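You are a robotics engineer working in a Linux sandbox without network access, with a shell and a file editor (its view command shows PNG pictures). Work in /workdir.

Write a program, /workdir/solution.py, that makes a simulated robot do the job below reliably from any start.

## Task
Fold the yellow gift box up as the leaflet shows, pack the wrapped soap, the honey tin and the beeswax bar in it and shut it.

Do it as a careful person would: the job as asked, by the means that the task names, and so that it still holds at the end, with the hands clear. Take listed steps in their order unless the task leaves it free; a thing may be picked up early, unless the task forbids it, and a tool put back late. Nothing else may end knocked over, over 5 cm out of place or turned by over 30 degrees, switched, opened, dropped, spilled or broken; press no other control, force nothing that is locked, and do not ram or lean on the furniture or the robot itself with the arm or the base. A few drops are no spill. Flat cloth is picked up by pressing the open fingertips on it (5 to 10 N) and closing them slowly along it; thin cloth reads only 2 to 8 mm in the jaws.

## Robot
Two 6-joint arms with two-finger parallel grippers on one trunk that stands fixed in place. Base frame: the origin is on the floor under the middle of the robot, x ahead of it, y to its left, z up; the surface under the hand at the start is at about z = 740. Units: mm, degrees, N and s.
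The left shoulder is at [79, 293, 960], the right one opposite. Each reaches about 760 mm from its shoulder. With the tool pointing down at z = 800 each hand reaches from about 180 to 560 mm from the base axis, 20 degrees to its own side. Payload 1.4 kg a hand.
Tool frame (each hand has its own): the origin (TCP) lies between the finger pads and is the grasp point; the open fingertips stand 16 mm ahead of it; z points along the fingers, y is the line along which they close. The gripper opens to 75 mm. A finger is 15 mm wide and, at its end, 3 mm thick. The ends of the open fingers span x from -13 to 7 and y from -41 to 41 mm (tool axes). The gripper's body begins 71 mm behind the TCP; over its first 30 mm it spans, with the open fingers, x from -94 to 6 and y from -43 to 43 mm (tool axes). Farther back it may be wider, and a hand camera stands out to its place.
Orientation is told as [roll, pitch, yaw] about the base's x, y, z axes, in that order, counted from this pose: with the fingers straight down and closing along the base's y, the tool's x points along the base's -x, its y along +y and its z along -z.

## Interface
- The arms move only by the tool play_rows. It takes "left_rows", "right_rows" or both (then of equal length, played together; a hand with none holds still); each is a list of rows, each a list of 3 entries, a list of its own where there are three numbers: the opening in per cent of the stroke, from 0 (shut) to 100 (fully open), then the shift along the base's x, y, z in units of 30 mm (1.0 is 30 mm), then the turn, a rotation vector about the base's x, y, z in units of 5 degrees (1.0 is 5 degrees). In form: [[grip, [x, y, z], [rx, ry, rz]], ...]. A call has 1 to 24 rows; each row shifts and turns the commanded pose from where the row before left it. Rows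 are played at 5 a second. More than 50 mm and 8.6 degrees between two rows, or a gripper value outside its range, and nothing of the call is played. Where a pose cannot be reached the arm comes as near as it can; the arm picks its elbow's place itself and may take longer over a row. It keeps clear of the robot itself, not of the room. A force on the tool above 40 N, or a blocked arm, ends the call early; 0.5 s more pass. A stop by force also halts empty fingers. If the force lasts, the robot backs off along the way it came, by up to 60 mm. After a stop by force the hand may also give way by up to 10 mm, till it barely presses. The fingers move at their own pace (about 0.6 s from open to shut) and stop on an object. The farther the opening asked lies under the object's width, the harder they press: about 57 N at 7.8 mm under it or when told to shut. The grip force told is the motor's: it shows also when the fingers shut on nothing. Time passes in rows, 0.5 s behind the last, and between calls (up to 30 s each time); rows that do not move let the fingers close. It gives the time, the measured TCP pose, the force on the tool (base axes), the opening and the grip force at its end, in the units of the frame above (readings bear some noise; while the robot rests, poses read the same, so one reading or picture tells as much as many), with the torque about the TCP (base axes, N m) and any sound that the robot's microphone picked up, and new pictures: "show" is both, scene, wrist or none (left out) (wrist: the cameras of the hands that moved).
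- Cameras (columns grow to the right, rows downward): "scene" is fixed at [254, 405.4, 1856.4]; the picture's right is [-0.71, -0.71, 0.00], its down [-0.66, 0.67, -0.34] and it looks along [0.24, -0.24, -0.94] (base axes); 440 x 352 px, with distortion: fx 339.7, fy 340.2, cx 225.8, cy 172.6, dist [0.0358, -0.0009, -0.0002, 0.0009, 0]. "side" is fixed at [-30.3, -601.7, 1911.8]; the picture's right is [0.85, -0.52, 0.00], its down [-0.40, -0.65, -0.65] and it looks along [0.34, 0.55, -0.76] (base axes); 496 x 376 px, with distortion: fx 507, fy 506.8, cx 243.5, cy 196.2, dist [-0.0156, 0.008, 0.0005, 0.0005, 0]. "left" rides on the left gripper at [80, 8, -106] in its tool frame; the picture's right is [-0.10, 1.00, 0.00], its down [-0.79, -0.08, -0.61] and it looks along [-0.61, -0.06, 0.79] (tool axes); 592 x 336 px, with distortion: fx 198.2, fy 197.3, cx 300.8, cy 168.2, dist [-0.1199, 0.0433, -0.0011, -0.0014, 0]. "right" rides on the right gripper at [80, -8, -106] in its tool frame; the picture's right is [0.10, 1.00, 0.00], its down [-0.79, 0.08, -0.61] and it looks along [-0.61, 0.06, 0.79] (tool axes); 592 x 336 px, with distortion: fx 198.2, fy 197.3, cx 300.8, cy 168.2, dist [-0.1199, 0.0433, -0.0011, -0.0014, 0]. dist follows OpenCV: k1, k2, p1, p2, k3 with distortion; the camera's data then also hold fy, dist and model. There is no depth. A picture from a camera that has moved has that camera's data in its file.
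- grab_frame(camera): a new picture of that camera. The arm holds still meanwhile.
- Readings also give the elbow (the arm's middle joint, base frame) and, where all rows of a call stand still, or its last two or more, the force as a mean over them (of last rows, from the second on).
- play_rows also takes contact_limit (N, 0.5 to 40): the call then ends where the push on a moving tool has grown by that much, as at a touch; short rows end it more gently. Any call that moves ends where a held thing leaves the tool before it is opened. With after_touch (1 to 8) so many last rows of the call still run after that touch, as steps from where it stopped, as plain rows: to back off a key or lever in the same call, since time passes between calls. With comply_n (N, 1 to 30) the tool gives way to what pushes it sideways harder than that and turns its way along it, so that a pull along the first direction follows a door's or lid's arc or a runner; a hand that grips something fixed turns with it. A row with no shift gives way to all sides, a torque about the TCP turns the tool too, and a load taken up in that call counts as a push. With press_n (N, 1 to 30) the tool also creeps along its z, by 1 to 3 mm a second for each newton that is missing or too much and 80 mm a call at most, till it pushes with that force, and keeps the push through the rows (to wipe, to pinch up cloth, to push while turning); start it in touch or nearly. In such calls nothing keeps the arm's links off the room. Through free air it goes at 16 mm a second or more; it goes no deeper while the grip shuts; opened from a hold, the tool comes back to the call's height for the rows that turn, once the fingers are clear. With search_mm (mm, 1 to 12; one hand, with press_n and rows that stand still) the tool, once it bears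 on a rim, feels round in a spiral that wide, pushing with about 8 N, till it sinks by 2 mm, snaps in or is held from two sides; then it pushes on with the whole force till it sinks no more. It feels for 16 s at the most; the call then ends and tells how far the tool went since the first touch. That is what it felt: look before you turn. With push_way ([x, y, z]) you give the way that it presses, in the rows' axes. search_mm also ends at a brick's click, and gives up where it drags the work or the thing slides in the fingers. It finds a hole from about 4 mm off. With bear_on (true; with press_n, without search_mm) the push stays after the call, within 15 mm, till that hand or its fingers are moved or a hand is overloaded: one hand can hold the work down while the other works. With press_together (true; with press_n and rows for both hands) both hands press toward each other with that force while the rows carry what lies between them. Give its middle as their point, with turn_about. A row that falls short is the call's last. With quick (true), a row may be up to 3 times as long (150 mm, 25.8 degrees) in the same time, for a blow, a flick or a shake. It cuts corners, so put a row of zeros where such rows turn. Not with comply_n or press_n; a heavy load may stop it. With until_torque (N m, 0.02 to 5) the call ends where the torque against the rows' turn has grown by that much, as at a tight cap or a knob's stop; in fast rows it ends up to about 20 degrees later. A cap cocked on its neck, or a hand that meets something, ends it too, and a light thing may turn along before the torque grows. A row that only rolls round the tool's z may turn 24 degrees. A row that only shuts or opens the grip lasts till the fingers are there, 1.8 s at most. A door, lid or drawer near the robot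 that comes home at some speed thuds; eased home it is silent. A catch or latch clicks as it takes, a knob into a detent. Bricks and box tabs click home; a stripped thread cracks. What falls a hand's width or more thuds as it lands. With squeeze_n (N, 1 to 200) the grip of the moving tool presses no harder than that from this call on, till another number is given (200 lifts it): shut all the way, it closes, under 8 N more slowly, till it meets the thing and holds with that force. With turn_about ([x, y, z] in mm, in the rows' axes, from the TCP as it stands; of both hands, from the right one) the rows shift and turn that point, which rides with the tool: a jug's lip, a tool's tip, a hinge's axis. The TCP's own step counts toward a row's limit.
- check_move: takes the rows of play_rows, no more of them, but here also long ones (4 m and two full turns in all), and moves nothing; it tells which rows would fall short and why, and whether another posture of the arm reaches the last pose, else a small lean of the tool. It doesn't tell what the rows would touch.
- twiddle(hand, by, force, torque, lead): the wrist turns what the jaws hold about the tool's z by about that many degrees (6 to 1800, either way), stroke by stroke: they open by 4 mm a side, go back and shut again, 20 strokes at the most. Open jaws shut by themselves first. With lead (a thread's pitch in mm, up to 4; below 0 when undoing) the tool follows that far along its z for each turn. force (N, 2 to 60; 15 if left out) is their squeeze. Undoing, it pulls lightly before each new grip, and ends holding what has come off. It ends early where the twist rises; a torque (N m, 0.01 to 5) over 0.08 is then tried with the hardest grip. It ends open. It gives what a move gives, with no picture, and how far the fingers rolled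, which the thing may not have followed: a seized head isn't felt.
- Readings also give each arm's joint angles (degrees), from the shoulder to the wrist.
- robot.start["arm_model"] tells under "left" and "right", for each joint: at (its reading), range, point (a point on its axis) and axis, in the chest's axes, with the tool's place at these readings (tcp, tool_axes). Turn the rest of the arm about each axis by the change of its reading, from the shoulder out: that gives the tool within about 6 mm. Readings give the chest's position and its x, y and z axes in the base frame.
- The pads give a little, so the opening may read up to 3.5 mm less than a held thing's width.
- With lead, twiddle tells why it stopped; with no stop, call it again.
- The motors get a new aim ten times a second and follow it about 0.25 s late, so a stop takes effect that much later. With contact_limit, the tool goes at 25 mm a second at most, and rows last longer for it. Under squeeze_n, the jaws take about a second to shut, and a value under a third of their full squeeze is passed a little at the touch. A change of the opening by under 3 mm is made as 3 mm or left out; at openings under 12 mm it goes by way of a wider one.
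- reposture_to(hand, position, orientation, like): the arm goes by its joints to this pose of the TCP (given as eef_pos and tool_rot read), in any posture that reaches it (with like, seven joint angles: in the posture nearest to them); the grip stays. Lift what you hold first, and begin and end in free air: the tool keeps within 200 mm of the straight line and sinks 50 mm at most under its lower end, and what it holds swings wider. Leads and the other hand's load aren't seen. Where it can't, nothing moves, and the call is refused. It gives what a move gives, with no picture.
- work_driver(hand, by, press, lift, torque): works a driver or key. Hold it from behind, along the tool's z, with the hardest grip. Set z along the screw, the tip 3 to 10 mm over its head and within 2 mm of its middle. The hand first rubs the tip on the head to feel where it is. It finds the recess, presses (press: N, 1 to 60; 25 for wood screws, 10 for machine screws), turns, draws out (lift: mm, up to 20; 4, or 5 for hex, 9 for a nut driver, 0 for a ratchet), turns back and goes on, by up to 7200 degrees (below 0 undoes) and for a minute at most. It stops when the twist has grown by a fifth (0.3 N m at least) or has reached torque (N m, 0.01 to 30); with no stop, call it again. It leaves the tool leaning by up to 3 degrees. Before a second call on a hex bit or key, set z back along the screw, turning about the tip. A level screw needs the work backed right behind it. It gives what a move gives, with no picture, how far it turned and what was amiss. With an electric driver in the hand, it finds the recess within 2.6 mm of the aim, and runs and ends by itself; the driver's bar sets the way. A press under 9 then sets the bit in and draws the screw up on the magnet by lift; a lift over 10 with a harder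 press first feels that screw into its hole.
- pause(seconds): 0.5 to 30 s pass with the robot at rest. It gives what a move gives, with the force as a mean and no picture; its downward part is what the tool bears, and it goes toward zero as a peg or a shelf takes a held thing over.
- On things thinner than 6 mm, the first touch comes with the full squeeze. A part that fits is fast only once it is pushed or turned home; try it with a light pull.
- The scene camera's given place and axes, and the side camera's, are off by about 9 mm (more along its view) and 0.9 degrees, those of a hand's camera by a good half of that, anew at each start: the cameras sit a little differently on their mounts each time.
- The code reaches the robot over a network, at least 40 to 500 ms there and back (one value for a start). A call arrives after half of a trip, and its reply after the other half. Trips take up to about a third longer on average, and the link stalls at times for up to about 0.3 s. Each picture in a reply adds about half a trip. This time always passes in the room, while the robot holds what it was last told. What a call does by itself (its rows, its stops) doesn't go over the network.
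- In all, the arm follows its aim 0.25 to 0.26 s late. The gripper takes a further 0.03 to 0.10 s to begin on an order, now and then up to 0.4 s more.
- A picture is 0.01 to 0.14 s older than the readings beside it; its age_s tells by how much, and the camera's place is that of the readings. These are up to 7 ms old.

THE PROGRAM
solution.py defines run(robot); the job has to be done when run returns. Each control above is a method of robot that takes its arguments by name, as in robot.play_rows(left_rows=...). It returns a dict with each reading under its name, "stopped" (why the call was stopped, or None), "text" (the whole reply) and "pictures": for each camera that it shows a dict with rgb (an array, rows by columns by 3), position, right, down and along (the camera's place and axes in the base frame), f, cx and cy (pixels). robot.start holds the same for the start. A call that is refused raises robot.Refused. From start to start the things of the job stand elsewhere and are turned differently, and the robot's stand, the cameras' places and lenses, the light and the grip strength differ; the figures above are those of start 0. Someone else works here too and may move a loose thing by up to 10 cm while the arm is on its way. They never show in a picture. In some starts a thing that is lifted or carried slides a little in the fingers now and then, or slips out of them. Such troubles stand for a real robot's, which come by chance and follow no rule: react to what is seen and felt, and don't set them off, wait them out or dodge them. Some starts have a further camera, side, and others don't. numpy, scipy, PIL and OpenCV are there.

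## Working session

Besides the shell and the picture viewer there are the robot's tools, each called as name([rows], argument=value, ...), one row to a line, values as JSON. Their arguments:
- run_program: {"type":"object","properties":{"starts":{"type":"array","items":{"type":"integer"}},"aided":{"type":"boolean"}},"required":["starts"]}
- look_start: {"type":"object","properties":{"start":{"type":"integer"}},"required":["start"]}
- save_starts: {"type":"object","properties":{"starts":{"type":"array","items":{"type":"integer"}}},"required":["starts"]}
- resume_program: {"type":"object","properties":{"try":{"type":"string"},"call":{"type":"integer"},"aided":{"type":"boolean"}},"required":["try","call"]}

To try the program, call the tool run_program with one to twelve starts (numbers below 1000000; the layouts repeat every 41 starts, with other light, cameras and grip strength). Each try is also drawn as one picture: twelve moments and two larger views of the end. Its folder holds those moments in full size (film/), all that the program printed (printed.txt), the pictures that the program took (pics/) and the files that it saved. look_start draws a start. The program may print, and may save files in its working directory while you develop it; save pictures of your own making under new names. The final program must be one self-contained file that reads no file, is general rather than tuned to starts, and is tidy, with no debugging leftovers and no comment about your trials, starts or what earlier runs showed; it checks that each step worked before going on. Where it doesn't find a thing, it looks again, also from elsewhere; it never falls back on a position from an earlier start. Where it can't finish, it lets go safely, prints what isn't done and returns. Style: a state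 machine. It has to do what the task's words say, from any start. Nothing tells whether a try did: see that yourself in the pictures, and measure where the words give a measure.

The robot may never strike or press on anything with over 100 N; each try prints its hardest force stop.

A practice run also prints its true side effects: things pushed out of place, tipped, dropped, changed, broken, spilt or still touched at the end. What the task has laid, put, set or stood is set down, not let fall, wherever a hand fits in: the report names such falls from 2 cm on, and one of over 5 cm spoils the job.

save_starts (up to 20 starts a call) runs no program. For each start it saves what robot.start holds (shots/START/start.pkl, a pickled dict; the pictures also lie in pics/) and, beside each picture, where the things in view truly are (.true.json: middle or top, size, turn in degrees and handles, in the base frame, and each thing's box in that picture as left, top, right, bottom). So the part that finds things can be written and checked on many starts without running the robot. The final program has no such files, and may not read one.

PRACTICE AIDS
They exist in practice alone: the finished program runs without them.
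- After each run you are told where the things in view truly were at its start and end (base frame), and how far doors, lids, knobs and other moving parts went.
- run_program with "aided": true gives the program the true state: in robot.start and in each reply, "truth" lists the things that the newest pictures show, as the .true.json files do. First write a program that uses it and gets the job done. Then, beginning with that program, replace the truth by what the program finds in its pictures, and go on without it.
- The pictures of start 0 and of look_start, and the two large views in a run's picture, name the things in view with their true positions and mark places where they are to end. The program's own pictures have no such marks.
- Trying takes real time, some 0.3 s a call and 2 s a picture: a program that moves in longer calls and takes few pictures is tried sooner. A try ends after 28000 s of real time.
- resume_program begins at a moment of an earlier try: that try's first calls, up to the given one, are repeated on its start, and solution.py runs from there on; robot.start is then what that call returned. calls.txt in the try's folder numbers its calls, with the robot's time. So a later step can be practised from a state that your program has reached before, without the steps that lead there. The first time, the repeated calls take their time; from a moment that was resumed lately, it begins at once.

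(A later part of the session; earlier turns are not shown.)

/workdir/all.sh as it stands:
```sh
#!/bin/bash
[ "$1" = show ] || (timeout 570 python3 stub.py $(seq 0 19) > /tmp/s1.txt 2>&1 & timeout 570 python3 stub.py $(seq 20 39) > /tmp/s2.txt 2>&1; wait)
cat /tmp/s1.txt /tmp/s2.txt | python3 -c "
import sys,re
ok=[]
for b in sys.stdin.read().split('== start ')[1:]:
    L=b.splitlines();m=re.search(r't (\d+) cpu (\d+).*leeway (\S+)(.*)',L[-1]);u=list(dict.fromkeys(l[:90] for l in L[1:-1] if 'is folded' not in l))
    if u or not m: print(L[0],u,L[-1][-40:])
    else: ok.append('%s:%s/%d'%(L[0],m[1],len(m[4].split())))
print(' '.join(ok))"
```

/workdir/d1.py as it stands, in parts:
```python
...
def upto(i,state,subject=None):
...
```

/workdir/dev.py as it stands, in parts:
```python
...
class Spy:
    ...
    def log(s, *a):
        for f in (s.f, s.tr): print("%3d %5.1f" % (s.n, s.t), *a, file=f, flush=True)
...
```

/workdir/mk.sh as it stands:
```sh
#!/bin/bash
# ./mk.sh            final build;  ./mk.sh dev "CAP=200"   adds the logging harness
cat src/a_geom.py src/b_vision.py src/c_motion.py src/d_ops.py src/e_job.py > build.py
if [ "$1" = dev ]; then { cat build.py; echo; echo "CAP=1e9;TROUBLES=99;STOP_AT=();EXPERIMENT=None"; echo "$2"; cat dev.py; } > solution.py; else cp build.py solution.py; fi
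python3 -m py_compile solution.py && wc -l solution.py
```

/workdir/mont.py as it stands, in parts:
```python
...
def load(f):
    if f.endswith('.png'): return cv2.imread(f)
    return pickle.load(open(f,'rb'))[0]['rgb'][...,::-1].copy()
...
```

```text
truly, at the start (base frame, mm): yellow gift box middle [312.0, 239.0, 741.0], turned -88.0 degrees; wrapped soap middle [469.0, -2.0, 756.0], turned -10.0 degrees; yellow gift box inside top [316.0, 239.0, 743.0], turned -88.0 degrees; honey tin middle [447.0, -179.0, 757.0], turned -7.0 degrees; beeswax bar middle [458.0, -90.0, 756.0], turned -3.0 degrees; goods board middle [458.0, -90.0, 744.0], turned -7.0 degrees; yellow gift box right inner wall middle [321.0, 36.0, 741.0], turned to 0.0 degrees (shut 90.0, open 0.0); yellow gift box back wall middle [401.0, 243.0, 741.0], turned to -0.0 degrees (shut 90.0, open 0.0); yellow gift box front wall middle [225.0, 236.0, 741.0], turned to -0.0 degrees (shut 90.0, open 0.0); yellow gift box right wall top middle [320.0, 75.0, 741.0], turned to 0.0 degrees (shut 90.0, open 0.0); yellow gift box right outer wall middle [318.0, 114.0, 741.0], turned to -0.0 degrees (shut 90.0, open 0.0); yellow gift box right back ear middle [403.0, 135.0, 741.0], turned to 0.0 degrees (shut 90.0, open 0.0); yellow gift box right front ear middle [231.0, 128.0, 741.0], turned to -0.0 degrees (shut 90.0, open 0.0); yellow gift box left outer wall middle [307.0, 364.0, 741.0], turned to -0.0 degrees (shut 90.0, open 0.0); yellow gift box left back ear middle [394.0, 351.0, 741.0], turned to 0.0 degrees (shut 90.0, open 0.0); yellow gift box left front ear middle [221.0, 343.0, 741.0], turned to -0.0 degrees (shut 90.0, open 0.0)
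truly, at the end (base frame, mm): yellow gift box middle [312.0, 239.0, 741.0], turned -88.0 degrees; wrapped soap middle [469.0, -2.0, 756.0], turned -10.0 degrees; yellow gift box inside top [316.0, 239.0, 743.0], turned -88.0 degrees; honey tin middle [447.0, -179.0, 757.0], turned -7.0 degrees; beeswax bar middle [458.0, -90.0, 756.0], turned -3.0 degrees; yellow gift box front wall middle [225.0, 236.0, 741.0], turned to -0.0 degrees (shut 90.0, open 0.0); yellow gift box left front ear middle [221.0, 343.0, 741.0], turned to -0.0 degrees (shut 90.0, open 0.0); yellow gift box left outer wall middle [307.0, 364.0, 741.0], turned to -0.0 degrees (shut 90.0, open 0.0); yellow gift box right front ear middle [231.0, 128.0, 741.0], turned to -0.0 degrees (shut 90.0, open 0.0); yellow gift box left wall top middle [305.0, 404.0, 741.0], turned to 0.0 degrees (shut 90.0, open 0.0); yellow gift box back wall middle [401.0, 243.0, 741.0], turned to -0.0 degrees (shut 90.0, open 0.0); yellow gift box right outer wall middle [318.0, 114.0, 741.0], turned to -0.0 degrees (shut 90.0, open 0.0); yellow gift box left inner wall middle [304.0, 443.0, 741.0], turned to 0.0 degrees (shut 90.0, open 0.0); yellow gift box left back ear middle [394.0, 351.0, 741.0], turned to 0.0 degrees (shut 90.0, open 0.0); yellow gift box right wall top middle [320.0, 75.0, 741.0], turned to 0.0 degrees (shut 90.0, open 0.0); yellow gift box right back ear middle [403.0, 135.0, 741.0], turned to 0.0 degrees (shut 90.0, open 0.0)
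truly, parts that move: yellow gift box right inner wall turns from 90 (shut) to 0 (open) degrees: 0 at the start, 0 to 0 on the way, 0 at the end; yellow gift box back wall turns from 90 (shut) to 0 (open) degrees: -0 at the start, -0 to -0 on the way, -0 at the end; yellow gift box front wall turns from 90 (shut) to 0 (open) degrees: -0 at the start, -0 to -0 on the way, -0 at the end; yellow gift box right wall top turns from 90 (shut) to 0 (open) degrees: 0 at the start, 0 to 0 on the way, 0 at the end; yellow gift box right outer wall turns from 90 (shut) to 0 (open) degrees: -0 at the start, -0 to -0 on the way, -0 at the end; yellow gift box right back ear turns from 90 (shut) to 0 (open) degrees: 0 at the start, 0 to 0 on the way, 0 at the end; yellow gift box right front ear turns from 90 (shut) to 0 (open) degrees: -0 at the start, -0 to -0 on the way, -0 at the end; yellow gift box left outer wall turns from 90 (shut) to 0 (open) degrees: -0 at the start, -0 to -0 on the way, -0 at the end
Trouble in creasing the front wall: a move was cut short: out of reach
Trouble in creasing the front wall: a move was cut short: out of reach
Trouble in creasing the front wall: a move was cut short: out of reach
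stopped: too many troubles
t 92 in CREASE_FRONT

start 13: the program ran to its end; ended at 173 s after 108 calls; force stops 0; side effects: gift box is still touched; picture: runs/056_start13/film.png
truly, at the start (base frame, mm): yellow gift box middle [467.0, 259.0, 741.0], turned -141.0 degrees; wrapped soap middle [402.0, -113.0, 756.0], turned -17.0 degrees; yellow gift box inside top [469.0, 256.0, 743.0], turned -141.0 degrees; honey tin middle [358.0, -286.0, 757.0], turned -14.0 degrees; beeswax bar middle [380.0, -199.0, 756.0], turned -10.0 degrees; yellow gift box right inner wall middle [308.0, 131.0, 741.0], turned to 0.0 degrees (shut 90.0, open 0.0); yellow gift box right wall top middle [339.0, 155.0, 741.0], turned to 0.0 degrees (shut 90.0, open 0.0); yellow gift box right outer wall middle [370.0, 180.0, 741.0], turned to -0.0 degrees (shut 90.0, open 0.0); goods board middle [380.0, -199.0, 744.0], turned -14.0 degrees; yellow gift box right back ear middle [438.0, 124.0, 741.0], turned to 0.0 degrees (shut 90.0, open 0.0); yellow gift box right front ear middle [329.0, 259.0, 741.0], turned to -0.0 degrees (shut 90.0, open 0.0); yellow gift box right lid wing middle [495.0, 59.0, 741.0], turned to 0.0 degrees (shut 90.0, open 0.0); yellow gift box back wall middle [522.0, 191.0, 741.0], turned to -0.0 degrees (shut 90.0, open 0.0); yellow gift box front wall middle [412.0, 327.0, 741.0], turned to 0.0 degrees (shut 90.0, open 0.0); yellow gift box lid middle [577.0, 124.0, 741.0], turned to -0.0 degrees (shut 90.0, open 0.0); yellow gift box tuck flap middle [629.0, 59.0, 741.0], turned to -0.0 degrees (shut 90.0, open 0.0)
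truly, at the end (base frame, mm): yellow gift box middle [460.0, 258.0, 741.0], turned -140.0 degrees; wrapped soap middle [402.0, -113.0, 756.0], turned -17.0 degrees; yellow gift box inside top [463.0, 255.0, 743.0], turned -140.0 degrees; honey tin middle [358.0, -286.0, 757.0], turned -14.0 degrees; beeswax bar middle [380.0, -199.0, 756.0], turned -10.0 degrees; yellow gift box back wall middle [516.0, 190.0, 742.0], turned to 0.0 degrees (shut 90.0, open 0.0); yellow gift box right back ear middle [432.0, 122.0, 742.0], turned to 0.0 degrees (shut 90.0, open 0.0); yellow gift box right outer wall middle [364.0, 178.0, 742.0], turned to 0.0 degrees (shut 90.0, open 0.0); yellow gift box front wall middle [405.0, 324.0, 752.0], turned to 16.5 degrees (shut 90.0, open 0.0); yellow gift box left front ear middle [489.0, 392.0, 751.0], turned to 0.0 degrees (shut 90.0, open 0.0); yellow gift box right wall top middle [333.0, 152.0, 742.0], turned to -0.0 degrees (shut 90.0, open 0.0); yellow gift box right front ear middle [323.0, 254.0, 751.0], turned to 0.0 degrees (shut 90.0, open 0.0); yellow gift box lid middle [571.0, 123.0, 741.0], turned to -0.0 degrees (shut 90.0, open 0.0); yellow gift box left back ear middle [598.0, 260.0, 742.0], turned to 0.0 degrees (shut 90.0, open 0.0); yellow gift box right lid wing middle [491.0, 58.0, 742.0], turned to 0.0 degrees (shut 90.0, open 0.0); yellow gift box left outer wall middle [556.0, 338.0, 742.0], turned to 0.0 degrees (shut 90.0, open 0.0)
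truly, parts that move: yellow gift box right inner wall turns from 90 (shut) to 0 (open) degrees: 0 at the start, 0 to 0 on the way, -0 at the end; yellow gift box right wall top turns from 90 (shut) to 0 (open) degrees: 0 at the start, 0 to 0 on the way, -0 at the end; yellow gift box right outer wall turns from 90 (shut) to 0 (open) degrees: -0 at the start, -0 to -0 on the way, 0 at the end; yellow gift box right back ear turns from 90 (shut) to 0 (open) degrees: 0 at the start, 0 to 0 on the way, 0 at the end; yellow gift box right front ear turns from 90 (shut) to 0 (open) degrees: -0 at the start, -0 to -0 on the way, 0 at the end; yellow gift box right lid wing turns from 90 (shut) to 0 (open) degrees: 0 at the start, 0 to 0 on the way, 0 at the end; yellow gift box back wall turns from 90 (shut) to 0 (open) degrees: -0 at the start, -0.1 to -0 on the way, 0 at the end; yellow gift box front wall turns from 90 (shut) to 0 (open) degrees: 0 at the start, 0 to 41.9 on the way, 16.5 at the end
Trouble in raising the front wall: a move was cut short: stopped in row 12 (right hand): the arm was blocked; the commanded pose is now the measured one
Trouble in raising the front wall: a move was cut short: stopped in row 12 (right hand): the arm was blocked; the commanded pose is now the measured one
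Trouble in raising the front wall: a move was cut short: stopped in row 12 (right hand): the arm was blocked; the commanded pose is now the measured one
stopped: too many troubles
t 172 in RAISE_FRONT

start 17: the program ran to its end; ended at 86 s after 64 calls; force stops 0; side effects: none; picture: runs/056_start17/film.png
truly, at the start (base frame, mm): yellow gift box middle [316.0, 134.0, 741.0], turned -65.0 degrees; wrapped soap middle [493.0, -214.0, 756.0], turned -14.0 degrees; yellow gift box inside top [320.0, 136.0, 743.0], turned -65.0 degrees; honey tin middle [458.0, -389.0, 757.0], turned -11.0 degrees; beeswax bar middle [476.0, -300.0, 756.0], turned -7.0 degrees; yellow gift box front wall middle [237.0, 97.0, 741.0], turned to -0.0 degrees (shut 90.0, open 0.0); yellow gift box right outer wall middle [369.0, 21.0, 741.0], turned to -0.0 degrees (shut 90.0, open 0.0); yellow gift box back wall middle [396.0, 171.0, 741.0], turned to -0.0 degrees (shut 90.0, open 0.0); yellow gift box right front ear middle [284.0, 0.0, 741.0], turned to -0.0 degrees (shut 90.0, open 0.0); yellow gift box right back ear middle [440.0, 73.0, 741.0], turned to 0.0 degrees (shut 90.0, open 0.0); yellow gift box right wall top middle [386.0, -15.0, 741.0], turned to 0.0 degrees (shut 90.0, open 0.0); yellow gift box left outer wall middle [263.0, 247.0, 741.0], turned to -0.0 degrees (shut 90.0, open 0.0); yellow gift box left front ear middle [192.0, 195.0, 741.0], turned to -0.0 degrees (shut 90.0, open 0.0); yellow gift box right inner wall middle [403.0, -50.0, 741.0], turned to 0.0 degrees (shut 90.0, open 0.0); yellow gift box left back ear middle [349.0, 268.0, 741.0], turned to 0.0 degrees (shut 90.0, open 0.0); yellow gift box lid middle [474.0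, 208.0, 741.0], turned to -0.0 degrees (shut 90.0, open 0.0)
truly, at the end (base frame, mm): yellow gift box middle [316.0, 134.0, 741.0], turned -65.0 degrees; wrapped soap middle [493.0, -214.0, 756.0], turned -14.0 degrees; yellow gift box inside top [320.0, 136.0, 743.0], turned -65.0 degrees; honey tin middle [458.0, -389.0, 757.0], turned -11.0 degrees; beeswax bar middle [476.0, -300.0, 756.0], turned -7.0 degrees; yellow gift box front wall middle [237.0, 97.0, 741.0], turned to -0.0 degrees (shut 90.0, open 0.0); yellow gift box right front ear middle [284.0, 0.0, 741.0], turned to -0.0 degrees (shut 90.0, open 0.0); yellow gift box right outer wall middle [369.0, 21.0, 741.0], turned to -0.0 degrees (shut 90.0, open 0.0); yellow gift box back wall middle [396.0, 171.0, 741.0], turned to -0.0 degrees (shut 90.0, open 0.0); yellow gift box left front ear middle [192.0, 195.0, 741.0], turned to -0.0 degrees (shut 90.0, open 0.0); yellow gift box left outer wall middle [263.0, 247.0, 741.0], turned to -0.0 degrees (shut 90.0, open 0.0); yellow gift box right wall top middle [386.0, -15.0, 741.0], turned to 0.0 degrees (shut 90.0, open 0.0); yellow gift box right back ear middle [440.0, 73.0, 741.0], turned to 0.0 degrees (shut 90.0, open 0.0); yellow gift box left back ear middle [349.0, 268.0, 741.0], turned to 0.0 degrees (shut 90.0, open 0.0); yellow gift box left wall top middle [246.0, 283.0, 741.0], turned to 0.0 degrees (shut 90.0, open 0.0); yellow gift box right inner wall middle [403.0, -50.0, 741.0], turned to 0.0 degrees (shut 90.0, open 0.0)
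truly, parts that move: yellow gift box front wall turns from 90 (shut) to 0 (open) degrees: -0 at the start, -0 to -0 on the way, -0 at the end; yellow gift box right outer wall turns from 90 (shut) to 0 (open) degrees: -0 at the start, -0 to -0 on the way, -0 at the end; yellow gift box back wall turns from 90 (shut) to 0 (open) degrees: -0 at the start, -0 to -0 on the way, -0 at the end; yellow gift box right front ear turns from 90 (shut) to 0 (open) degrees: -0 at the start, -0 to -0 on the way, -0 at the end; yellow gift box right back ear turns from 90 (shut) to 0 (open) degrees: 0 at the start, 0 to 0 on the way, 0 at the end; yellow gift box right wall top turns from 90 (shut) to 0 (open) degrees: 0 at the start, 0 to 0 on the way, 0 at the end; yellow gift box left outer wall turns from 90 (shut) to 0 (open) degrees: -0 at the start, -0 to -0 on the way, -0 at the end; yellow gift box left front ear turns from 90 (shut) to 0 (open) degrees: -0 at the start, -0 to -0 on the way, -0 at the end
Trouble in measuring the arms against the blank: a move was cut short: out of reach
Trouble in recovering: reposture_to was refused: it found no way there; nothing moved
Trouble in measuring the arms against the blank: a move was cut short: out of reach
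Trouble in measuring the arms against the blank: a move was cut short: out of reach
stopped: too many troubles
t 86 in CALIBRATE -1

start 19: the program ran to its end; ended at 150 s after 93 calls; force stops 0; side effects: gift box is still touched; picture: runs/056_start19/film.png
truly, at the start (base frame, mm): yellow gift box middle [496.0, 274.0, 741.0], turned -118.0 degrees; wrapped soap middle [424.0, -158.0, 756.0], turned 77.0 degrees; yellow gift box inside top [500.0, 272.0, 743.0], turned -118.0 degrees; honey tin middle [599.0, -190.0, 757.0], turned 80.0 degrees; beeswax bar middle [510.0, -173.0, 756.0], turned 84.0 degrees; yellow gift box right front ear middle [370.0, 219.0, 741.0], turned to -0.0 degrees (shut 90.0, open 0.0); yellow gift box right inner wall middle [401.0, 94.0, 741.0], turned to 0.0 degrees (shut 90.0, open 0.0); yellow gift box right wall top middle [419.0, 128.0, 741.0], turned to 0.0 degrees (shut 90.0, open 0.0); yellow gift box right outer wall middle [438.0, 163.0, 741.0], turned to -0.0 degrees (shut 90.0, open 0.0); yellow gift box front wall middle [419.0, 315.0, 741.0], turned to 0.0 degrees (shut 90.0, open 0.0); yellow gift box right back ear middle [522.0, 138.0, 741.0], turned to 0.0 degrees (shut 90.0, open 0.0); yellow gift box back wall middle [574.0, 232.0, 741.0], turned to -0.0 degrees (shut 90.0, open 0.0); yellow gift box left front ear middle [471.0, 409.0, 741.0], turned to -0.0 degrees (shut 90.0, open 0.0); yellow gift box right lid wing middle [601.0, 101.0, 741.0], turned to 0.0 degrees (shut 90.0, open 0.0); goods board middle [510.0, -173.0, 744.0], turned 80.0 degrees; yellow gift box left outer wall middle [555.0, 384.0, 741.0], turned to -0.0 degrees (shut 90.0, open 0.0)
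truly, at the end (base frame, mm): yellow gift box middle [500.0, 276.0, 741.0], turned -118.0 degrees; wrapped soap middle [424.0, -158.0, 756.0], turned 77.0 degrees; yellow gift box inside top [503.0, 274.0, 743.0], turned -118.0 degrees; honey tin middle [599.0, -190.0, 757.0], turned 80.0 degrees; beeswax bar middle [510.0, -173.0, 756.0], turned 84.0 degrees; yellow gift box right outer wall middle [442.0, 165.0, 742.0], turned to 0.0 degrees (shut 90.0, open 0.0); yellow gift box right back ear middle [526.0, 140.0, 742.0], turned to 0.0 degrees (shut 90.0, open 0.0); yellow gift box right wall top middle [423.0, 130.0, 742.0], turned to 0.0 degrees (shut 90.0, open 0.0); yellow gift box back wall middle [578.0, 234.0, 742.0], turned to 0.0 degrees (shut 90.0, open 0.0); yellow gift box front wall middle [424.0, 316.0, 753.0], turned to 18.5 degrees (shut 90.0, open 0.0); yellow gift box right front ear middle [375.0, 220.0, 753.0], turned to 0.0 degrees (shut 90.0, open 0.0); yellow gift box left front ear middle [475.0, 410.0, 753.0], turned to 0.0 degrees (shut 90.0, open 0.0); yellow gift box right inner wall middle [405.0, 95.0, 742.0], turned to 0.0 degrees (shut 90.0, open 0.0); yellow gift box right lid wing middle [605.0, 103.0, 742.0], turned to 0.0 degrees (shut 90.0, open 0.0); yellow gift box lid middle [654.0, 194.0, 742.0], turned to -0.0 degrees (shut 90.0, open 0.0); yellow gift box left outer wall middle [558.0, 386.0, 742.0], turned to 0.0 degrees (shut 90.0, open 0.0)
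truly, parts that move: yellow gift box right front ear turns from 90 (shut) to 0 (open) degrees: -0 at the start, -0 to -0 on the way, 0 at the end; yellow gift box right inner wall turns from 90 (shut) to 0 (open) degrees: 0 at the start, 0 to 0 on the way, 0 at the end; yellow gift box right wall top turns from 90 (shut) to 0 (open) degrees: 0 at the start, 0 to 0 on the way, 0 at the end; yellow gift box right outer wall turns from 90 (shut) to 0 (open) degrees: -0 at the start, -0 to -0 on the way, 0 at the end; yellow gift box front wall turns from 90 (shut) to 0 (open) degrees: 0 at the start, 0 to 41 on the way, 18.5 at the end; yellow gift box right back ear turns from 90 (shut) to 0 (open) degrees: 0 at the start, 0 to 0 on the way, 0 at the end; yellow gift box back wall turns from 90 (shut) to 0 (open) degrees: -0 at the start, -0 to -0 on the way, 0 at the end; yellow gift box left front ear turns from 90 (shut) to 0 (open) degrees: -0 at the start, -0 to -0 on the way, 0 at the end
Trouble in raising the front wall: a move was cut short: stopped in row 12 (right hand): the arm was blocked; the commanded pose is now the measured one
Trouble in raising the front wall: a move was cut short: stopped in row 12 (right hand): the arm was blocked; the commanded pose is now the measured one
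Trouble in raising the front wall: a move was cut short: stopped in row 12 (right hand): the arm was blocked; the commanded pose is now the measured one
stopped: too many troubles
t 150 in RAISE_FRONT

start 23: the program ran to its end; ended at 97 s after 79 calls; force stops 0; side effects: none; picture: runs/056_start23/film.png
truly, at the start (base frame, mm): yellow gift box middle [302.0, 236.0, 741.0], turned -115.0 degrees; wrapped soap middle [500.0, -244.0, 756.0], turned -148.0 degrees; yellow gift box inside top [305.0, 235.0, 743.0], turned -115.0 degrees; honey tin middle [399.0, -97.0, 757.0], turned -145.0 degrees; beeswax bar middle [450.0, -171.0, 756.0], turned -141.0 degrees; yellow gift box right outer wall middle [249.0, 123.0, 741.0], turned to -0.0 degrees (shut 90.0, open 0.0); yellow gift box right back ear middle [334.0, 102.0, 741.0], turned to 0.0 degrees (shut 90.0, open 0.0); yellow gift box right wall top middle [232.0, 87.0, 741.0], turned to 0.0 degrees (shut 90.0, open 0.0); yellow gift box back wall middle [382.0, 199.0, 741.0], turned to -0.0 degrees (shut 90.0, open 0.0); yellow gift box right front ear middle [178.0, 175.0, 741.0], turned to -0.0 degrees (shut 90.0, open 0.0); yellow gift box right inner wall middle [215.0, 52.0, 741.0], turned to 0.0 degrees (shut 90.0, open 0.0); yellow gift box front wall middle [222.0, 273.0, 741.0], turned to 0.0 degrees (shut 90.0, open 0.0); yellow gift box right lid wing middle [415.0, 69.0, 741.0], turned to 0.0 degrees (shut 90.0, open 0.0); yellow gift box lid middle [460.0, 162.0, 741.0], turned to -0.0 degrees (shut 90.0, open 0.0); yellow gift box left back ear middle [426.0, 297.0, 741.0], turned to 0.0 degrees (shut 90.0, open 0.0); yellow gift box left outer wall middle [355.0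, 349.0, 741.0], turned to -0.0 degrees (shut 90.0, open 0.0)
truly, at the end (base frame, mm): yellow gift box middle [302.0, 236.0, 741.0], turned -115.0 degrees; wrapped soap middle [500.0, -244.0, 756.0], turned -148.0 degrees; yellow gift box inside top [305.0, 235.0, 743.0], turned -115.0 degrees; honey tin middle [399.0, -97.0, 757.0], turned -145.0 degrees; beeswax bar middle [450.0, -171.0, 756.0], turned -141.0 degrees; yellow gift box front wall middle [222.0, 273.0, 741.0], turned to 0.0 degrees (shut 90.0, open 0.0); yellow gift box left front ear middle [269.0, 370.0, 741.0], turned to -0.0 degrees (shut 90.0, open 0.0); yellow gift box left outer wall middle [355.0, 349.0, 741.0], turned to -0.0 degrees (shut 90.0, open 0.0); yellow gift box right front ear middle [178.0, 175.0, 741.0], turned to -0.0 degrees (shut 90.0, open 0.0); yellow gift box left wall top middle [372.0, 386.0, 741.0], turned to 0.0 degrees (shut 90.0, open 0.0); yellow gift box right outer wall middle [249.0, 123.0, 741.0], turned to -0.0 degrees (shut 90.0, open 0.0); yellow gift box back wall middle [382.0, 199.0, 741.0], turned to -0.0 degrees (shut 90.0, open 0.0); yellow gift box left inner wall middle [388.0, 421.0, 741.0], turned to 0.0 degrees (shut 90.0, open 0.0); yellow gift box left back ear middle [426.0, 297.0, 741.0], turned to 0.0 degrees (shut 90.0, open 0.0); yellow gift box right wall top middle [232.0, 87.0, 741.0], turned to 0.0 degrees (shut 90.0, open 0.0); yellow gift box right back ear middle [334.0, 102.0, 741.0], turned to 0.0 degrees (shut 90.0, open 0.0)
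truly, parts that move: yellow gift box right outer wall turns from 90 (shut) to 0 (open) degrees: -0 at the start, -0 to -0 on the way, -0 at the end; yellow gift box right back ear turns from 90 (shut) to 0 (open) degrees: 0 at the start, 0 to 0 on the way, 0 at the end; yellow gift box right wall top turns from 90 (shut) to 0 (open) degrees: 0 at the start, 0 to 0 on the way, 0 at the end; yellow gift box back wall turns from 90 (shut) to 0 (open) degrees: -0 at the start, -0 to -0 on the way, -0 at the end; yellow gift box right front ear turns from 90 (shut) to 0 (open) degrees: -0 at the start, -0 to -0 on the way, -0 at the end; yellow gift box right inner wall turns from 90 (shut) to 0 (open) degrees: 0 at the start, 0 to 0 on the way, 0 at the end; yellow gift box front wall turns from 90 (shut) to 0 (open) degrees: 0 at the start, 0 to 0 on the way, 0 at the end; yellow gift box right lid wing turns from 90 (shut) to 0 (open) degrees: 0 at the start, 0 to 0 on the way, 0 at the end
Trouble in measuring the arms against the blank: a move was cut short: out of reach
Trouble in creasing the front wall: a move was cut short: out of reach
Trouble in creasing the front wall: a move was cut short: out of reach
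stopped: too many troubles
t 98 in CREASE_FRONT

start 25: the program ran to its end; ended at 153 s after 96 calls; force stops 0; side effects: none; picture: runs/056_start25/film.png
truly, at the start (base frame, mm): yellow gift box middle [464.0, 156.0, 741.0], turned -58.0 degrees; wrapped soap middle [450.0, -255.0, 756.0], turned 81.0 degrees; yellow gift box inside top [468.0, 158.0, 743.0], turned -58.0 degrees; honey tin middle [627.0, -274.0, 757.0], turned 84.0 degrees; beeswax bar middle [538.0, -264.0, 756.0], turned 88.0 degrees; yellow gift box front wall middle [390.0, 109.0, 741.0], turned to 0.0 degrees (shut 90.0, open 0.0); yellow gift box left front ear middle [334.0, 201.0, 741.0], turned to -0.0 degrees (shut 90.0, open 0.0); yellow gift box right front ear middle [449.0, 19.0, 741.0], turned to -0.0 degrees (shut 90.0, open 0.0); yellow gift box left outer wall middle [397.0, 261.0, 741.0], turned to -0.0 degrees (shut 90.0, open 0.0); yellow gift box left wall top middle [376.0, 295.0, 741.0], turned to 0.0 degrees (shut 90.0, open 0.0); yellow gift box right outer wall middle [531.0, 50.0, 741.0], turned to -0.0 degrees (shut 90.0, open 0.0); yellow gift box left inner wall middle [355.0, 328.0, 741.0], turned to 0.0 degrees (shut 90.0, open 0.0); yellow gift box back wall middle [539.0, 203.0, 741.0], turned to -0.0 degrees (shut 90.0, open 0.0); yellow gift box right wall top middle [552.0, 17.0, 741.0], turned to 0.0 degrees (shut 90.0, open 0.0); yellow gift box left back ear middle [480.0, 293.0, 741.0], turned to 0.0 degrees (shut 90.0, open 0.0); yellow gift box right back ear middle [595.0, 111.0, 741.0], turned to 0.0 degrees (shut 90.0, open 0.0)
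truly, at the end (base frame, mm): yellow gift box middle [356.0, -222.0, 755.0], turned -81.0 degrees; yellow gift box inside top [360.0, -222.0, 757.0], turned -81.0 degrees; honey tin middle [628.0, -274.0, 757.0], turned 84.0 degrees; yellow gift box right front ear middle [287.0, -342.0, 754.0], turned to 0.7 degrees (shut 90.0, open 0.0); yellow gift box left inner wall middle [325.0, -21.0, 749.0], turned to 0.9 degrees (shut 90.0, open 0.0); yellow gift box right wall top middle [381.0, -385.0, 760.0], turned to 0.7 degrees (shut 90.0, open 0.0); yellow gift box right outer wall middle [375.0, -346.0, 759.0], turned to -1.4 degrees (shut 90.0, open 0.0); yellow gift box right inner wall middle [387.0, -423.0, 762.0], turned to 0.8 degrees (shut 90.0, open 0.0); yellow gift box front wall middle [270.0, -235.0, 750.0], turned to 12.1 degrees (shut 90.0, open 0.0); yellow gift box left wall top middle [331.0, -59.0, 749.0], turned to 0.9 degrees (shut 90.0, open 0.0); yellow gift box right back ear middle [457.0, -315.0, 772.0], turned to -0.1 degrees (shut 90.0, open 0.0); yellow gift box left outer wall middle [337.0, -99.0, 751.0], turned to 0.4 degrees (shut 90.0, open 0.0); yellow gift box left back ear middle [425.0, -102.0, 763.0], turned to -0.1 degrees (shut 90.0, open 0.0); yellow gift box back wall middle [442.0, -209.0, 768.0], turned to -1.6 degrees (shut 90.0, open 0.0); yellow gift box left lid wing middle [511.0, -93.0, 773.0], turned to 0.3 degrees (shut 90.0, open 0.0); yellow gift box left front ear middle [255.0, -129.0, 746.0], turned to 1.1 degrees (shut 90.0, open 0.0)
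truly, parts that move: yellow gift box front wall turns from 90 (shut) to 0 (open) degrees: 0 at the start, 0 to 32.5 on the way, 12.1 at the end; yellow gift box left front ear turns from 90 (shut) to 0 (open) degrees: -0 at the start, -0 to 1.1 on the way, 1.1 at the end; yellow gift box right front ear turns from 90 (shut) to 0 (open) degrees: -0 at the start, -0 to 0.7 on the way, 0.7 at the end; yellow gift box left outer wall turns from 90 (shut) to 0 (open) degrees: -0 at the start, -0 to 0.5 on the way, 0.4 at the end; yellow gift box left wall top turns from 90 (shut) to 0 (open) degrees: 0 at the start, 0 to 0.9 on the way, 0.9 at the end; yellow gift box right outer wall turns from 90 (shut) to 0 (open) degrees: -0 at the start, -1.4 to 0.5 on the way, -1.4 at the end; yellow gift box left inner wall turns from 90 (shut) to 0 (open) degrees: 0 at the start, 0 to 0.9 on the way, 0.9 at the end; yellow gift box back wall turns from 90 (shut) to 0 (open) degrees: -0 at the start, -1.6 to -0 on the way, -1.6 at the end
Trouble in raising the front wall: a move was cut short: stopped in row 12 (right hand): the arm was blocked; the commanded pose is now the measured one
Trouble in recovering: the box does not look as expected
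Trouble in rolling a side wall in: the box does not look as expected
Trouble in recovering: the box does not look as expected
Trouble in folding the ears in: the box does not look as expected
stopped: too many troubles
t 153 in FOLD_EARS -1

start 30: the program ran to its end; ended at 252 s after 163 calls; force stops 0; side effects: gift box front is still touched; picture: runs/056_start30/film.png
truly, at the start (base frame, mm): yellow gift box middle [453.0, 84.0, 741.0], turned -92.0 degrees; wrapped soap middle [560.0, -246.0, 756.0], turned 22.0 degrees; yellow gift box inside top [457.0, 84.0, 743.0], turned -92.0 degrees; honey tin middle [636.0, -407.0, 757.0], turned 25.0 degrees; beeswax bar middle [598.0, -325.0, 756.0], turned 29.0 degrees; yellow gift box right front ear middle [362.0, -20.0, 741.0], turned to -0.0 degrees (shut 90.0, open 0.0); yellow gift box front wall middle [365.0, 88.0, 741.0], turned to 0.0 degrees (shut 90.0, open 0.0); yellow gift box right inner wall middle [444.0, -120.0, 741.0], turned to 0.0 degrees (shut 90.0, open 0.0); yellow gift box left front ear middle [371.0, 195.0, 741.0], turned to -0.0 degrees (shut 90.0, open 0.0); yellow gift box right outer wall middle [447.0, -41.0, 741.0], turned to -0.0 degrees (shut 90.0, open 0.0); yellow gift box right wall top middle [446.0, -81.0, 741.0], turned to 0.0 degrees (shut 90.0, open 0.0); yellow gift box left outer wall middle [458.0, 209.0, 741.0], turned to -0.0 degrees (shut 90.0, open 0.0); yellow gift box right back ear middle [535.0, -27.0, 741.0], turned to 0.0 degrees (shut 90.0, open 0.0); yellow gift box back wall middle [541.0, 80.0, 741.0], turned to -0.0 degrees (shut 90.0, open 0.0); yellow gift box left wall top middle [460.0, 249.0, 741.0], turned to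 0.0 degrees (shut 90.0, open 0.0); goods board middle [598.0, -325.0, 744.0], turned 25.0 degrees
truly, at the end (base frame, mm): yellow gift box middle [440.0, 180.0, 742.0], turned -81.0 degrees; wrapped soap middle [560.0, -246.0, 756.0], turned 22.0 degrees; yellow gift box inside top [444.0, 180.0, 744.0], turned -81.0 degrees; honey tin middle [636.0, -407.0, 757.0], turned 25.0 degrees; beeswax bar middle [598.0, -325.0, 756.0], turned 29.0 degrees; yellow gift box right front ear middle [391.0, 67.0, 778.0], turned to -32.6 degrees (shut 90.0, open 0.0); yellow gift box front wall middle [388.0, 172.0, 780.0], turned to 88.2 degrees (shut 90.0, open 0.0); yellow gift box right outer wall middle [457.0, 62.0, 763.0], turned to 34.2 degrees (shut 90.0, open 0.0); yellow gift box right wall top middle [463.0, 30.0, 785.0], turned to 0.1 degrees (shut 90.0, open 0.0); yellow gift box right back ear middle [508.0, 97.0, 783.0], turned to 72.9 degrees (shut 90.0, open 0.0); yellow gift box right inner wall middle [468.0, -2.0, 807.0], turned to 0.1 degrees (shut 90.0, open 0.0); yellow gift box back wall middle [513.0, 191.0, 770.0], turned to 52.8 degrees (shut 90.0, open 0.0); yellow gift box left front ear middle [361.0, 273.0, 778.0], turned to -32.4 degrees (shut 90.0, open 0.0); yellow gift box right lid wing middle [581.0, 96.0, 837.0], turned to 4.0 degrees (shut 90.0, open 0.0); yellow gift box lid middle [567.0, 199.0, 837.0], turned to -2.4 degrees (shut 90.0, open 0.0); yellow gift box left outer wall middle [421.0, 303.0, 743.0], turned to 0.3 degrees (shut 90.0, open 0.0)
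truly, parts that move: yellow gift box right front ear turns from 90 (shut) to 0 (open) degrees: -0 at the start, -64.5 to -0 on the way, -32.6 at the end; yellow gift box front wall turns from 90 (shut) to 0 (open) degrees: 0 at the start, 0 to 157.3 on the way, 88.2 at the end; yellow gift box right inner wall turns from 90 (shut) to 0 (open) degrees: 0 at the start, 0 to 6.3 on the way, 0.1 at the end; yellow gift box left front ear turns from 90 (shut) to 0 (open) degrees: -0 at the start, -64.5 to -0 on the way, -32.4 at the end; yellow gift box right outer wall turns from 90 (shut) to 0 (open) degrees: -0 at the start, -0 to 68 on the way, 34.2 at the end; yellow gift box right wall top turns from 90 (shut) to 0 (open) degrees: 0 at the start, 0 to 7.2 on the way, 0.1 at the end; yellow gift box left outer wall turns from 90 (shut) to 0 (open) degrees: -0 at the start, -0 to 10.9 on the way, 0.3 at the end; yellow gift box right back ear turns from 90 (shut) to 0 (open) degrees: 0 at the start, 0 to 127.6 on the way, 72.9 at the end
stopped: time cap
t 252 in FOLD_EARS 1
```

```bash
cd /workdir
cut -c1-200 runs/056_start30/log.txt; python3 - <<'E'
import pickle,collections
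for s in (0,2,5,9,11,17,23):
    recs,_=pickle.load(open('runs/056_start%d/record.pkl'%s,'rb'))
    L=[(n,[l for l in r['text'].splitlines() if 'reach' in l or 'blocked' in l]) for n,name,k,r in recs if 'reach' in r['text'] or r['stopped']]
    print(s,[(n,' '.join(l)[:260]) for n,l in L[:2]])
E
```

```text
  0   0.0 SURVEY  at [400. 200.   0.]  | true 
  4   6.1   room dplace [ 5.   5.4 -0.7]  True edge 309 board [ 602.1 -315.5   27. ] [ 598. -325.   25.] [('soap', array([ 4.4,  5.9, -0.2])), (' bar', array([21.3, -9. ,  2.1])), (' tin', array([  1.
  4   6.1 CALIBRATE 1 at [458.  89.  -3.]  | true 
 23  31.2 CALIBRATE -1 at [454.  82.  -2.]  | true 
 45  59.2   room dplace [-0.5  0.2 -0.4]  True edge 304 board [ 597.  -319.8   24. ] [ 598. -325.   25.] [('soap', array([0.8, 1.2, 0.3])), (' bar', array([-1.7, -0.3,  0.2])), (' tin', array([ -2. , 
 45  59.2 CREASE_FRONT  at [452.  84.  -2.]  | true 
 45  59.2   begin left crease_front [34, 1, 35, 20]
 48  65.7   look [1] dplace [-0.6  0.2 -0.4] 
 60  89.5   look [1] dplace [-0.8  0.2 -0.2] F 9/11
 60  89.5 RAISE_FRONT  at [450.  84.  -2.]  | true F11
 61  95.6   begin right press [33, 25, 22]
 64  99.2   look [-1] dplace [-0.5  0.1 -0.2] 
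 65 102.8   begin left raise_front [25, 70]
 68 103.8   look [1] dplace [-0.6  0.3 -0.2] 
 77 124.6   look [1] dplace [-0.7  0.2 -0.3] Rfe 0/-32 F 83/92 Lfe 0/-32
 77 124.6 RAISE_BACK  at [450.  84.  -2.]  | true Rfe-32 F92 Lfe-32
 77 124.6   begin left grip_front [45, 0, -1]
 80 127.5   look [1] dplace [-0.9  0.2 -0.3] Rfe 0/-32 F 85/92 Lfe 0/-32
 82 131.9   carry left front [[445.0, 142.0, -16.0], [440.0, 200.0, -30.0]]
 83 135.2   begin right raise_back []
 86 136.8   look [-1] dplace [-0.8 -0.2 -0. ] Rfe 0/-32 Lfe 0/-32
 90 145.3   begin left press [0, 140, 18]
 95 150.3   look [1] dplace [-1.4  0.8 -0.4] Rfe 0/-32 Lfe 0/-32 B 14/3 Lid -0/5
104 171.8   look [-1] dplace [-2.5  2.1 -0. ] Rfe 0/-32 Lfe 0/-32 B 64/62 Rw -1/4 Lid -5/2
104 171.8 FOLD_EARS -1 at [430. 203. -33.]  | true Rfe-32 F91 Lfe-32 B62 Rw4
104 171.8   begin left grip_front [45, 0, -1]
107 175.1   look [1] dplace [-2.4  1.9 -0.1] Rfe 0/-32 Lfe 0/-32 Rw -1/4
109 178.9   carry left front [[435.0, 202.0, -22.0], [440.0, 200.0, -10.0]]
112 182.8   begin right fold_ear ['front']
115 185.9   look [-1] dplace [-1.4  1.   0.2] Rfe 0/-32 Lfe 0/-32 Rw -1/4
125 198.8   look [-1] dplace [-1.1  0.2  0.2] Rfe 75/-33 Lfe 0/-32 Rw -1/4
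125 198.8   begin right fold_ear ['back']
128 201.2   look [-1] dplace [-1.2  0.3  0.2] Rfe 75/-33 Lfe 0/-32
138 214.1   fit ok ['scene', 'side', 'right'] 311/537 chi 2
138 214.1   look [-1] dplace [-0.8  0.1  0.2] Rfe 75/-33 Lfe 0/-32 Rbe 76/73 B 62/53 Rw -2/4
138 214.1 CREASE_FLAP -1 at [438. 199. -10.] {'l': 'front'} | true Rfe-33 F89 Lfe-32 Rbe73 B53 Rw4
138 214.1   begin right crease_flap []
141 216.7   look [-1] dplace [-1.   0.2  0.1] Rfe 75/-33 Lfe 0/-32 B 61/53 Rw -2/4
154 236.3   fit ok ['scene', 'side', 'right'] 341/561 chi 3
154 236.3   look [-1] dplace [-1.  -0.2 -0.1] Rfe 75/-33 Lfe 0/-32 Ro 35/34 B 61/52 Rw -2/4
154 236.3 FOLD_EARS 1 at [439. 200. -10.] {'l': 'front'} | true Rfe-33 F89 Lfe-32 Ro34 Rbe73 B52 Rw4
156 240.3   begin right grip_front [50, -30, 1]
160 245.6   fit ok ['scene', 'right'] 216/340 chi 4
160 245.6   look [-1] dplace [-1.7  0.2  0.2] Rfe 75/-33 Lfe 0/-32 B 61/53 Rw -2/4
162 249.8   carry right front [[439.0, 190.0, -0.0], [440.0, 180.0, 10.0]]
0 [(50, "left hand out of reach, approached as far as the arm can: row 10 (row 10: the arm would meet the robot's body; short by 5.0 mm and 1.0 degrees)"), (64, "left hand out of reach, approached as far as the arm can: row 10 (row 10: the arm would meet the robot's body; short by 12.0 mm and 3.0 degrees)")]
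2 [(116, 'stopped in row 12 (right hand): the arm was blocked; the commanded pose is now the measured one')]
5 [(48, "left hand out of reach, approached as far as the arm can: row 3 (row 3: the arm would meet the robot's body; short by 20.0 mm and 0.0 degrees)"), (61, "left hand out of reach, approached as far as the arm can: row 3 (row 3: the arm would meet the robot's body; short by 20.0 mm and 0.0 degrees)")]
9 [(17, "left hand out of reach, approached as far as the arm can: row 8 (row 8: the arm would meet the robot's body; short by 4.0 mm and 1.0 degrees)"), (63, "stopped in row 7 (left hand): the arm was blocked (arm near the robot's body); the commanded pose is now the measured one")]
11 [(49, "left hand out of reach, approached as far as the arm can: row 2 (row 2: the arm would meet the robot's body; short by 22.0 mm and 1.0 degrees)"), (62, "left hand out of reach, approached as far as the arm can: row 2 (row 2: the arm would meet the robot's body; short by 21.0 mm and 0.0 degrees)")]
17 [(17, "left hand out of reach, approached as far as the arm can: row 5 (row 5: the arm would meet the robot's body; short by 4.0 mm and 5.0 degrees)"), (47, "right hand out of reach, approached as far as the arm can: row 8 (row 8: the arm would meet the robot's body; short by 7.0 mm and 6.0 degrees)")]
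23 [(17, "left hand out of reach, approached as far as the arm can: row 9 (row 9: the arm would meet the robot's body; short by 2.0 mm and 3.0 degrees)"), (66, "left hand out of reach, approached as far as the arm can: row 2 (row 2: the arm would meet the robot's body; short by 21.0 mm and 1.0 degrees)")]
```

```bash
cd /workdir && cut -c1-170 runs/056_start25/trace.txt | sed -n '28,75p'; grep -n "def press" -A28 xlib2.py xops.py | cut -c1-190 | head -60; grep -n "def front" -A22 xops.py e*.py | cut -c1-200 | head -40
```

```text
 49  68.0  play_ L10      g74.7/9.6  
 49  68.0   carry left flat [[395.0, 107.0, 1.0], [440.0, 180.0, -30.0]]
 50  72.6  play_ L20      g74.7/9.6  box[448. 167.  17.] t0 
 51  74.8  play_ L8       g75.1/9.6  box[448. 168.  17.] t0 
 54  74.8   fit FAILED ['scene', 'side', 'left'] 81/633 chi 4
 54  74.8   fit FAILED ['scene', 'side', 'left'] 107/575 chi 13
 54  74.8   look [1] dplace [ 5.1 -1.1 -0.6] F -0/0
 54  74.8 CREASE_FRONT  at [453. 167.  16.]  | true 
 54  74.8   begin left crease_front [34, 1, 35, 24]
 55  78.6  play_ L7       g75.1/9.6  
 57  78.6   look [1] dplace [ 5.  -1.1 -0.6] 
 58  80.5  play_ L4       g75.1/9.6  
 59  81.3  play_ L1       g75.1/9.6  
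 60  84.3  play_ L12      g74.7/9.6  
 61  90.5  play_ L1 8     g69.6/9.6  box[447. 167.  17.] t0 
 62  92.3  pause 1.2      g65.5/9.6  
 63  94.9  play_ L10      g64.0/9.6 F32 
 64  98.5  pause 3        g64.0/9.6  
 65 102.1  play_ L14 200  g75.1/9.6 F10 
 68 102.1   look [1] dplace [ 4.  -0.6 -0.5] F 10/10
 68 102.1 RAISE_FRONT  at [451. 166.  17.]  | true F10
 69 108.5  play_ L24      g0.0/9.6  
 69 108.5   begin right press [33, 75, 22]
 70 112.5  play_ R17      g0.0/0.0  
 72 112.5   look [-1] dplace [ 4.5 -0.6 -0.4] 
 73 116.5  play_ R12      g0.0/0.0  box[446. 167.  17.] t0 stopped in row 12 (right hand): the arm was blocked; the commanded pose is now the measured one
 73 116.5 TROUBLE a move was cut short: stopped in row 12 (right hand): the arm was blocked; the commanded pose is now the measured one ['raise_front', 'hold', 'follow', 
 74 118.5  play_ R7       g0.0/0.0  box[432.  90.  16.] t9 
 75 119.3  repos          g0.0/0.0  box[432.  90.  16.] t9 
 76 120.2  repos          g0.0/0.0  box[432.  89.  16.] t9 
 77 123.2  play_ L12      g0.0/0.0  box[432.  89.  16.] t9 
 78 127.0  play_ R16      g0.0/0.0  box[ 250. -326.  -21.] t61 
 79 127.0  grab_ scene    g-1.0/-1.0  box[ 250. -326.  -21.] t61 
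 80 127.0  grab_ side     g-1.0/-1.0  box[ 250. -326.  -21.] t60 
 81 127.0  grab_ left     g-1.0/-1.0  box[ 250. -326.  -21.] t60 
 82 127.0  grab_ right    g-1.0/-1.0  box[ 250. -326.  -21.] t60 
 82 127.0   fit FAILED ['scene', 'side', 'left', 'right'] 0/664 chi 0
 82 127.0   fit FAILED ['scene', 'side', 'left', 'right'] 0/587 chi 0
 82 127.0   fit FAILED ['scene', 'side', 'left', 'right'] 0/233 chi 0
 82 127.0 ROLL_WALL -1 at [452. 166.  17.]  | true F10
 82 127.0   begin right grip_front [50, -30, 1]
 83 136.3  play_ R20      g0.0/35.9 F12 Lfe1 Lt1 Li1 B-2 Lid-1 Tk1 box[ 356. -222.    9.] t9 
 84 136.3  grab_ scene    g-1.0/-1.0  box[ 356. -222.    9.] t9 
 85 136.3  grab_ right    g-1.0/-1.0  box[ 356. -222.    9.] t9 
 85 136.3   fit FAILED ['scene', 'right'] 0/361 chi 0
 85 136.3   fit FAILED ['scene', 'right'] 0/195 chi 0
 85 136.3   fit FAILED ['scene', 'right'] 127/250 chi 13
 85 136.3 TROUBLE the box does not look as expected ['roll_wall', 'station', 'bring', 'hold', 'f', 'begin', 'f', 'look']
```

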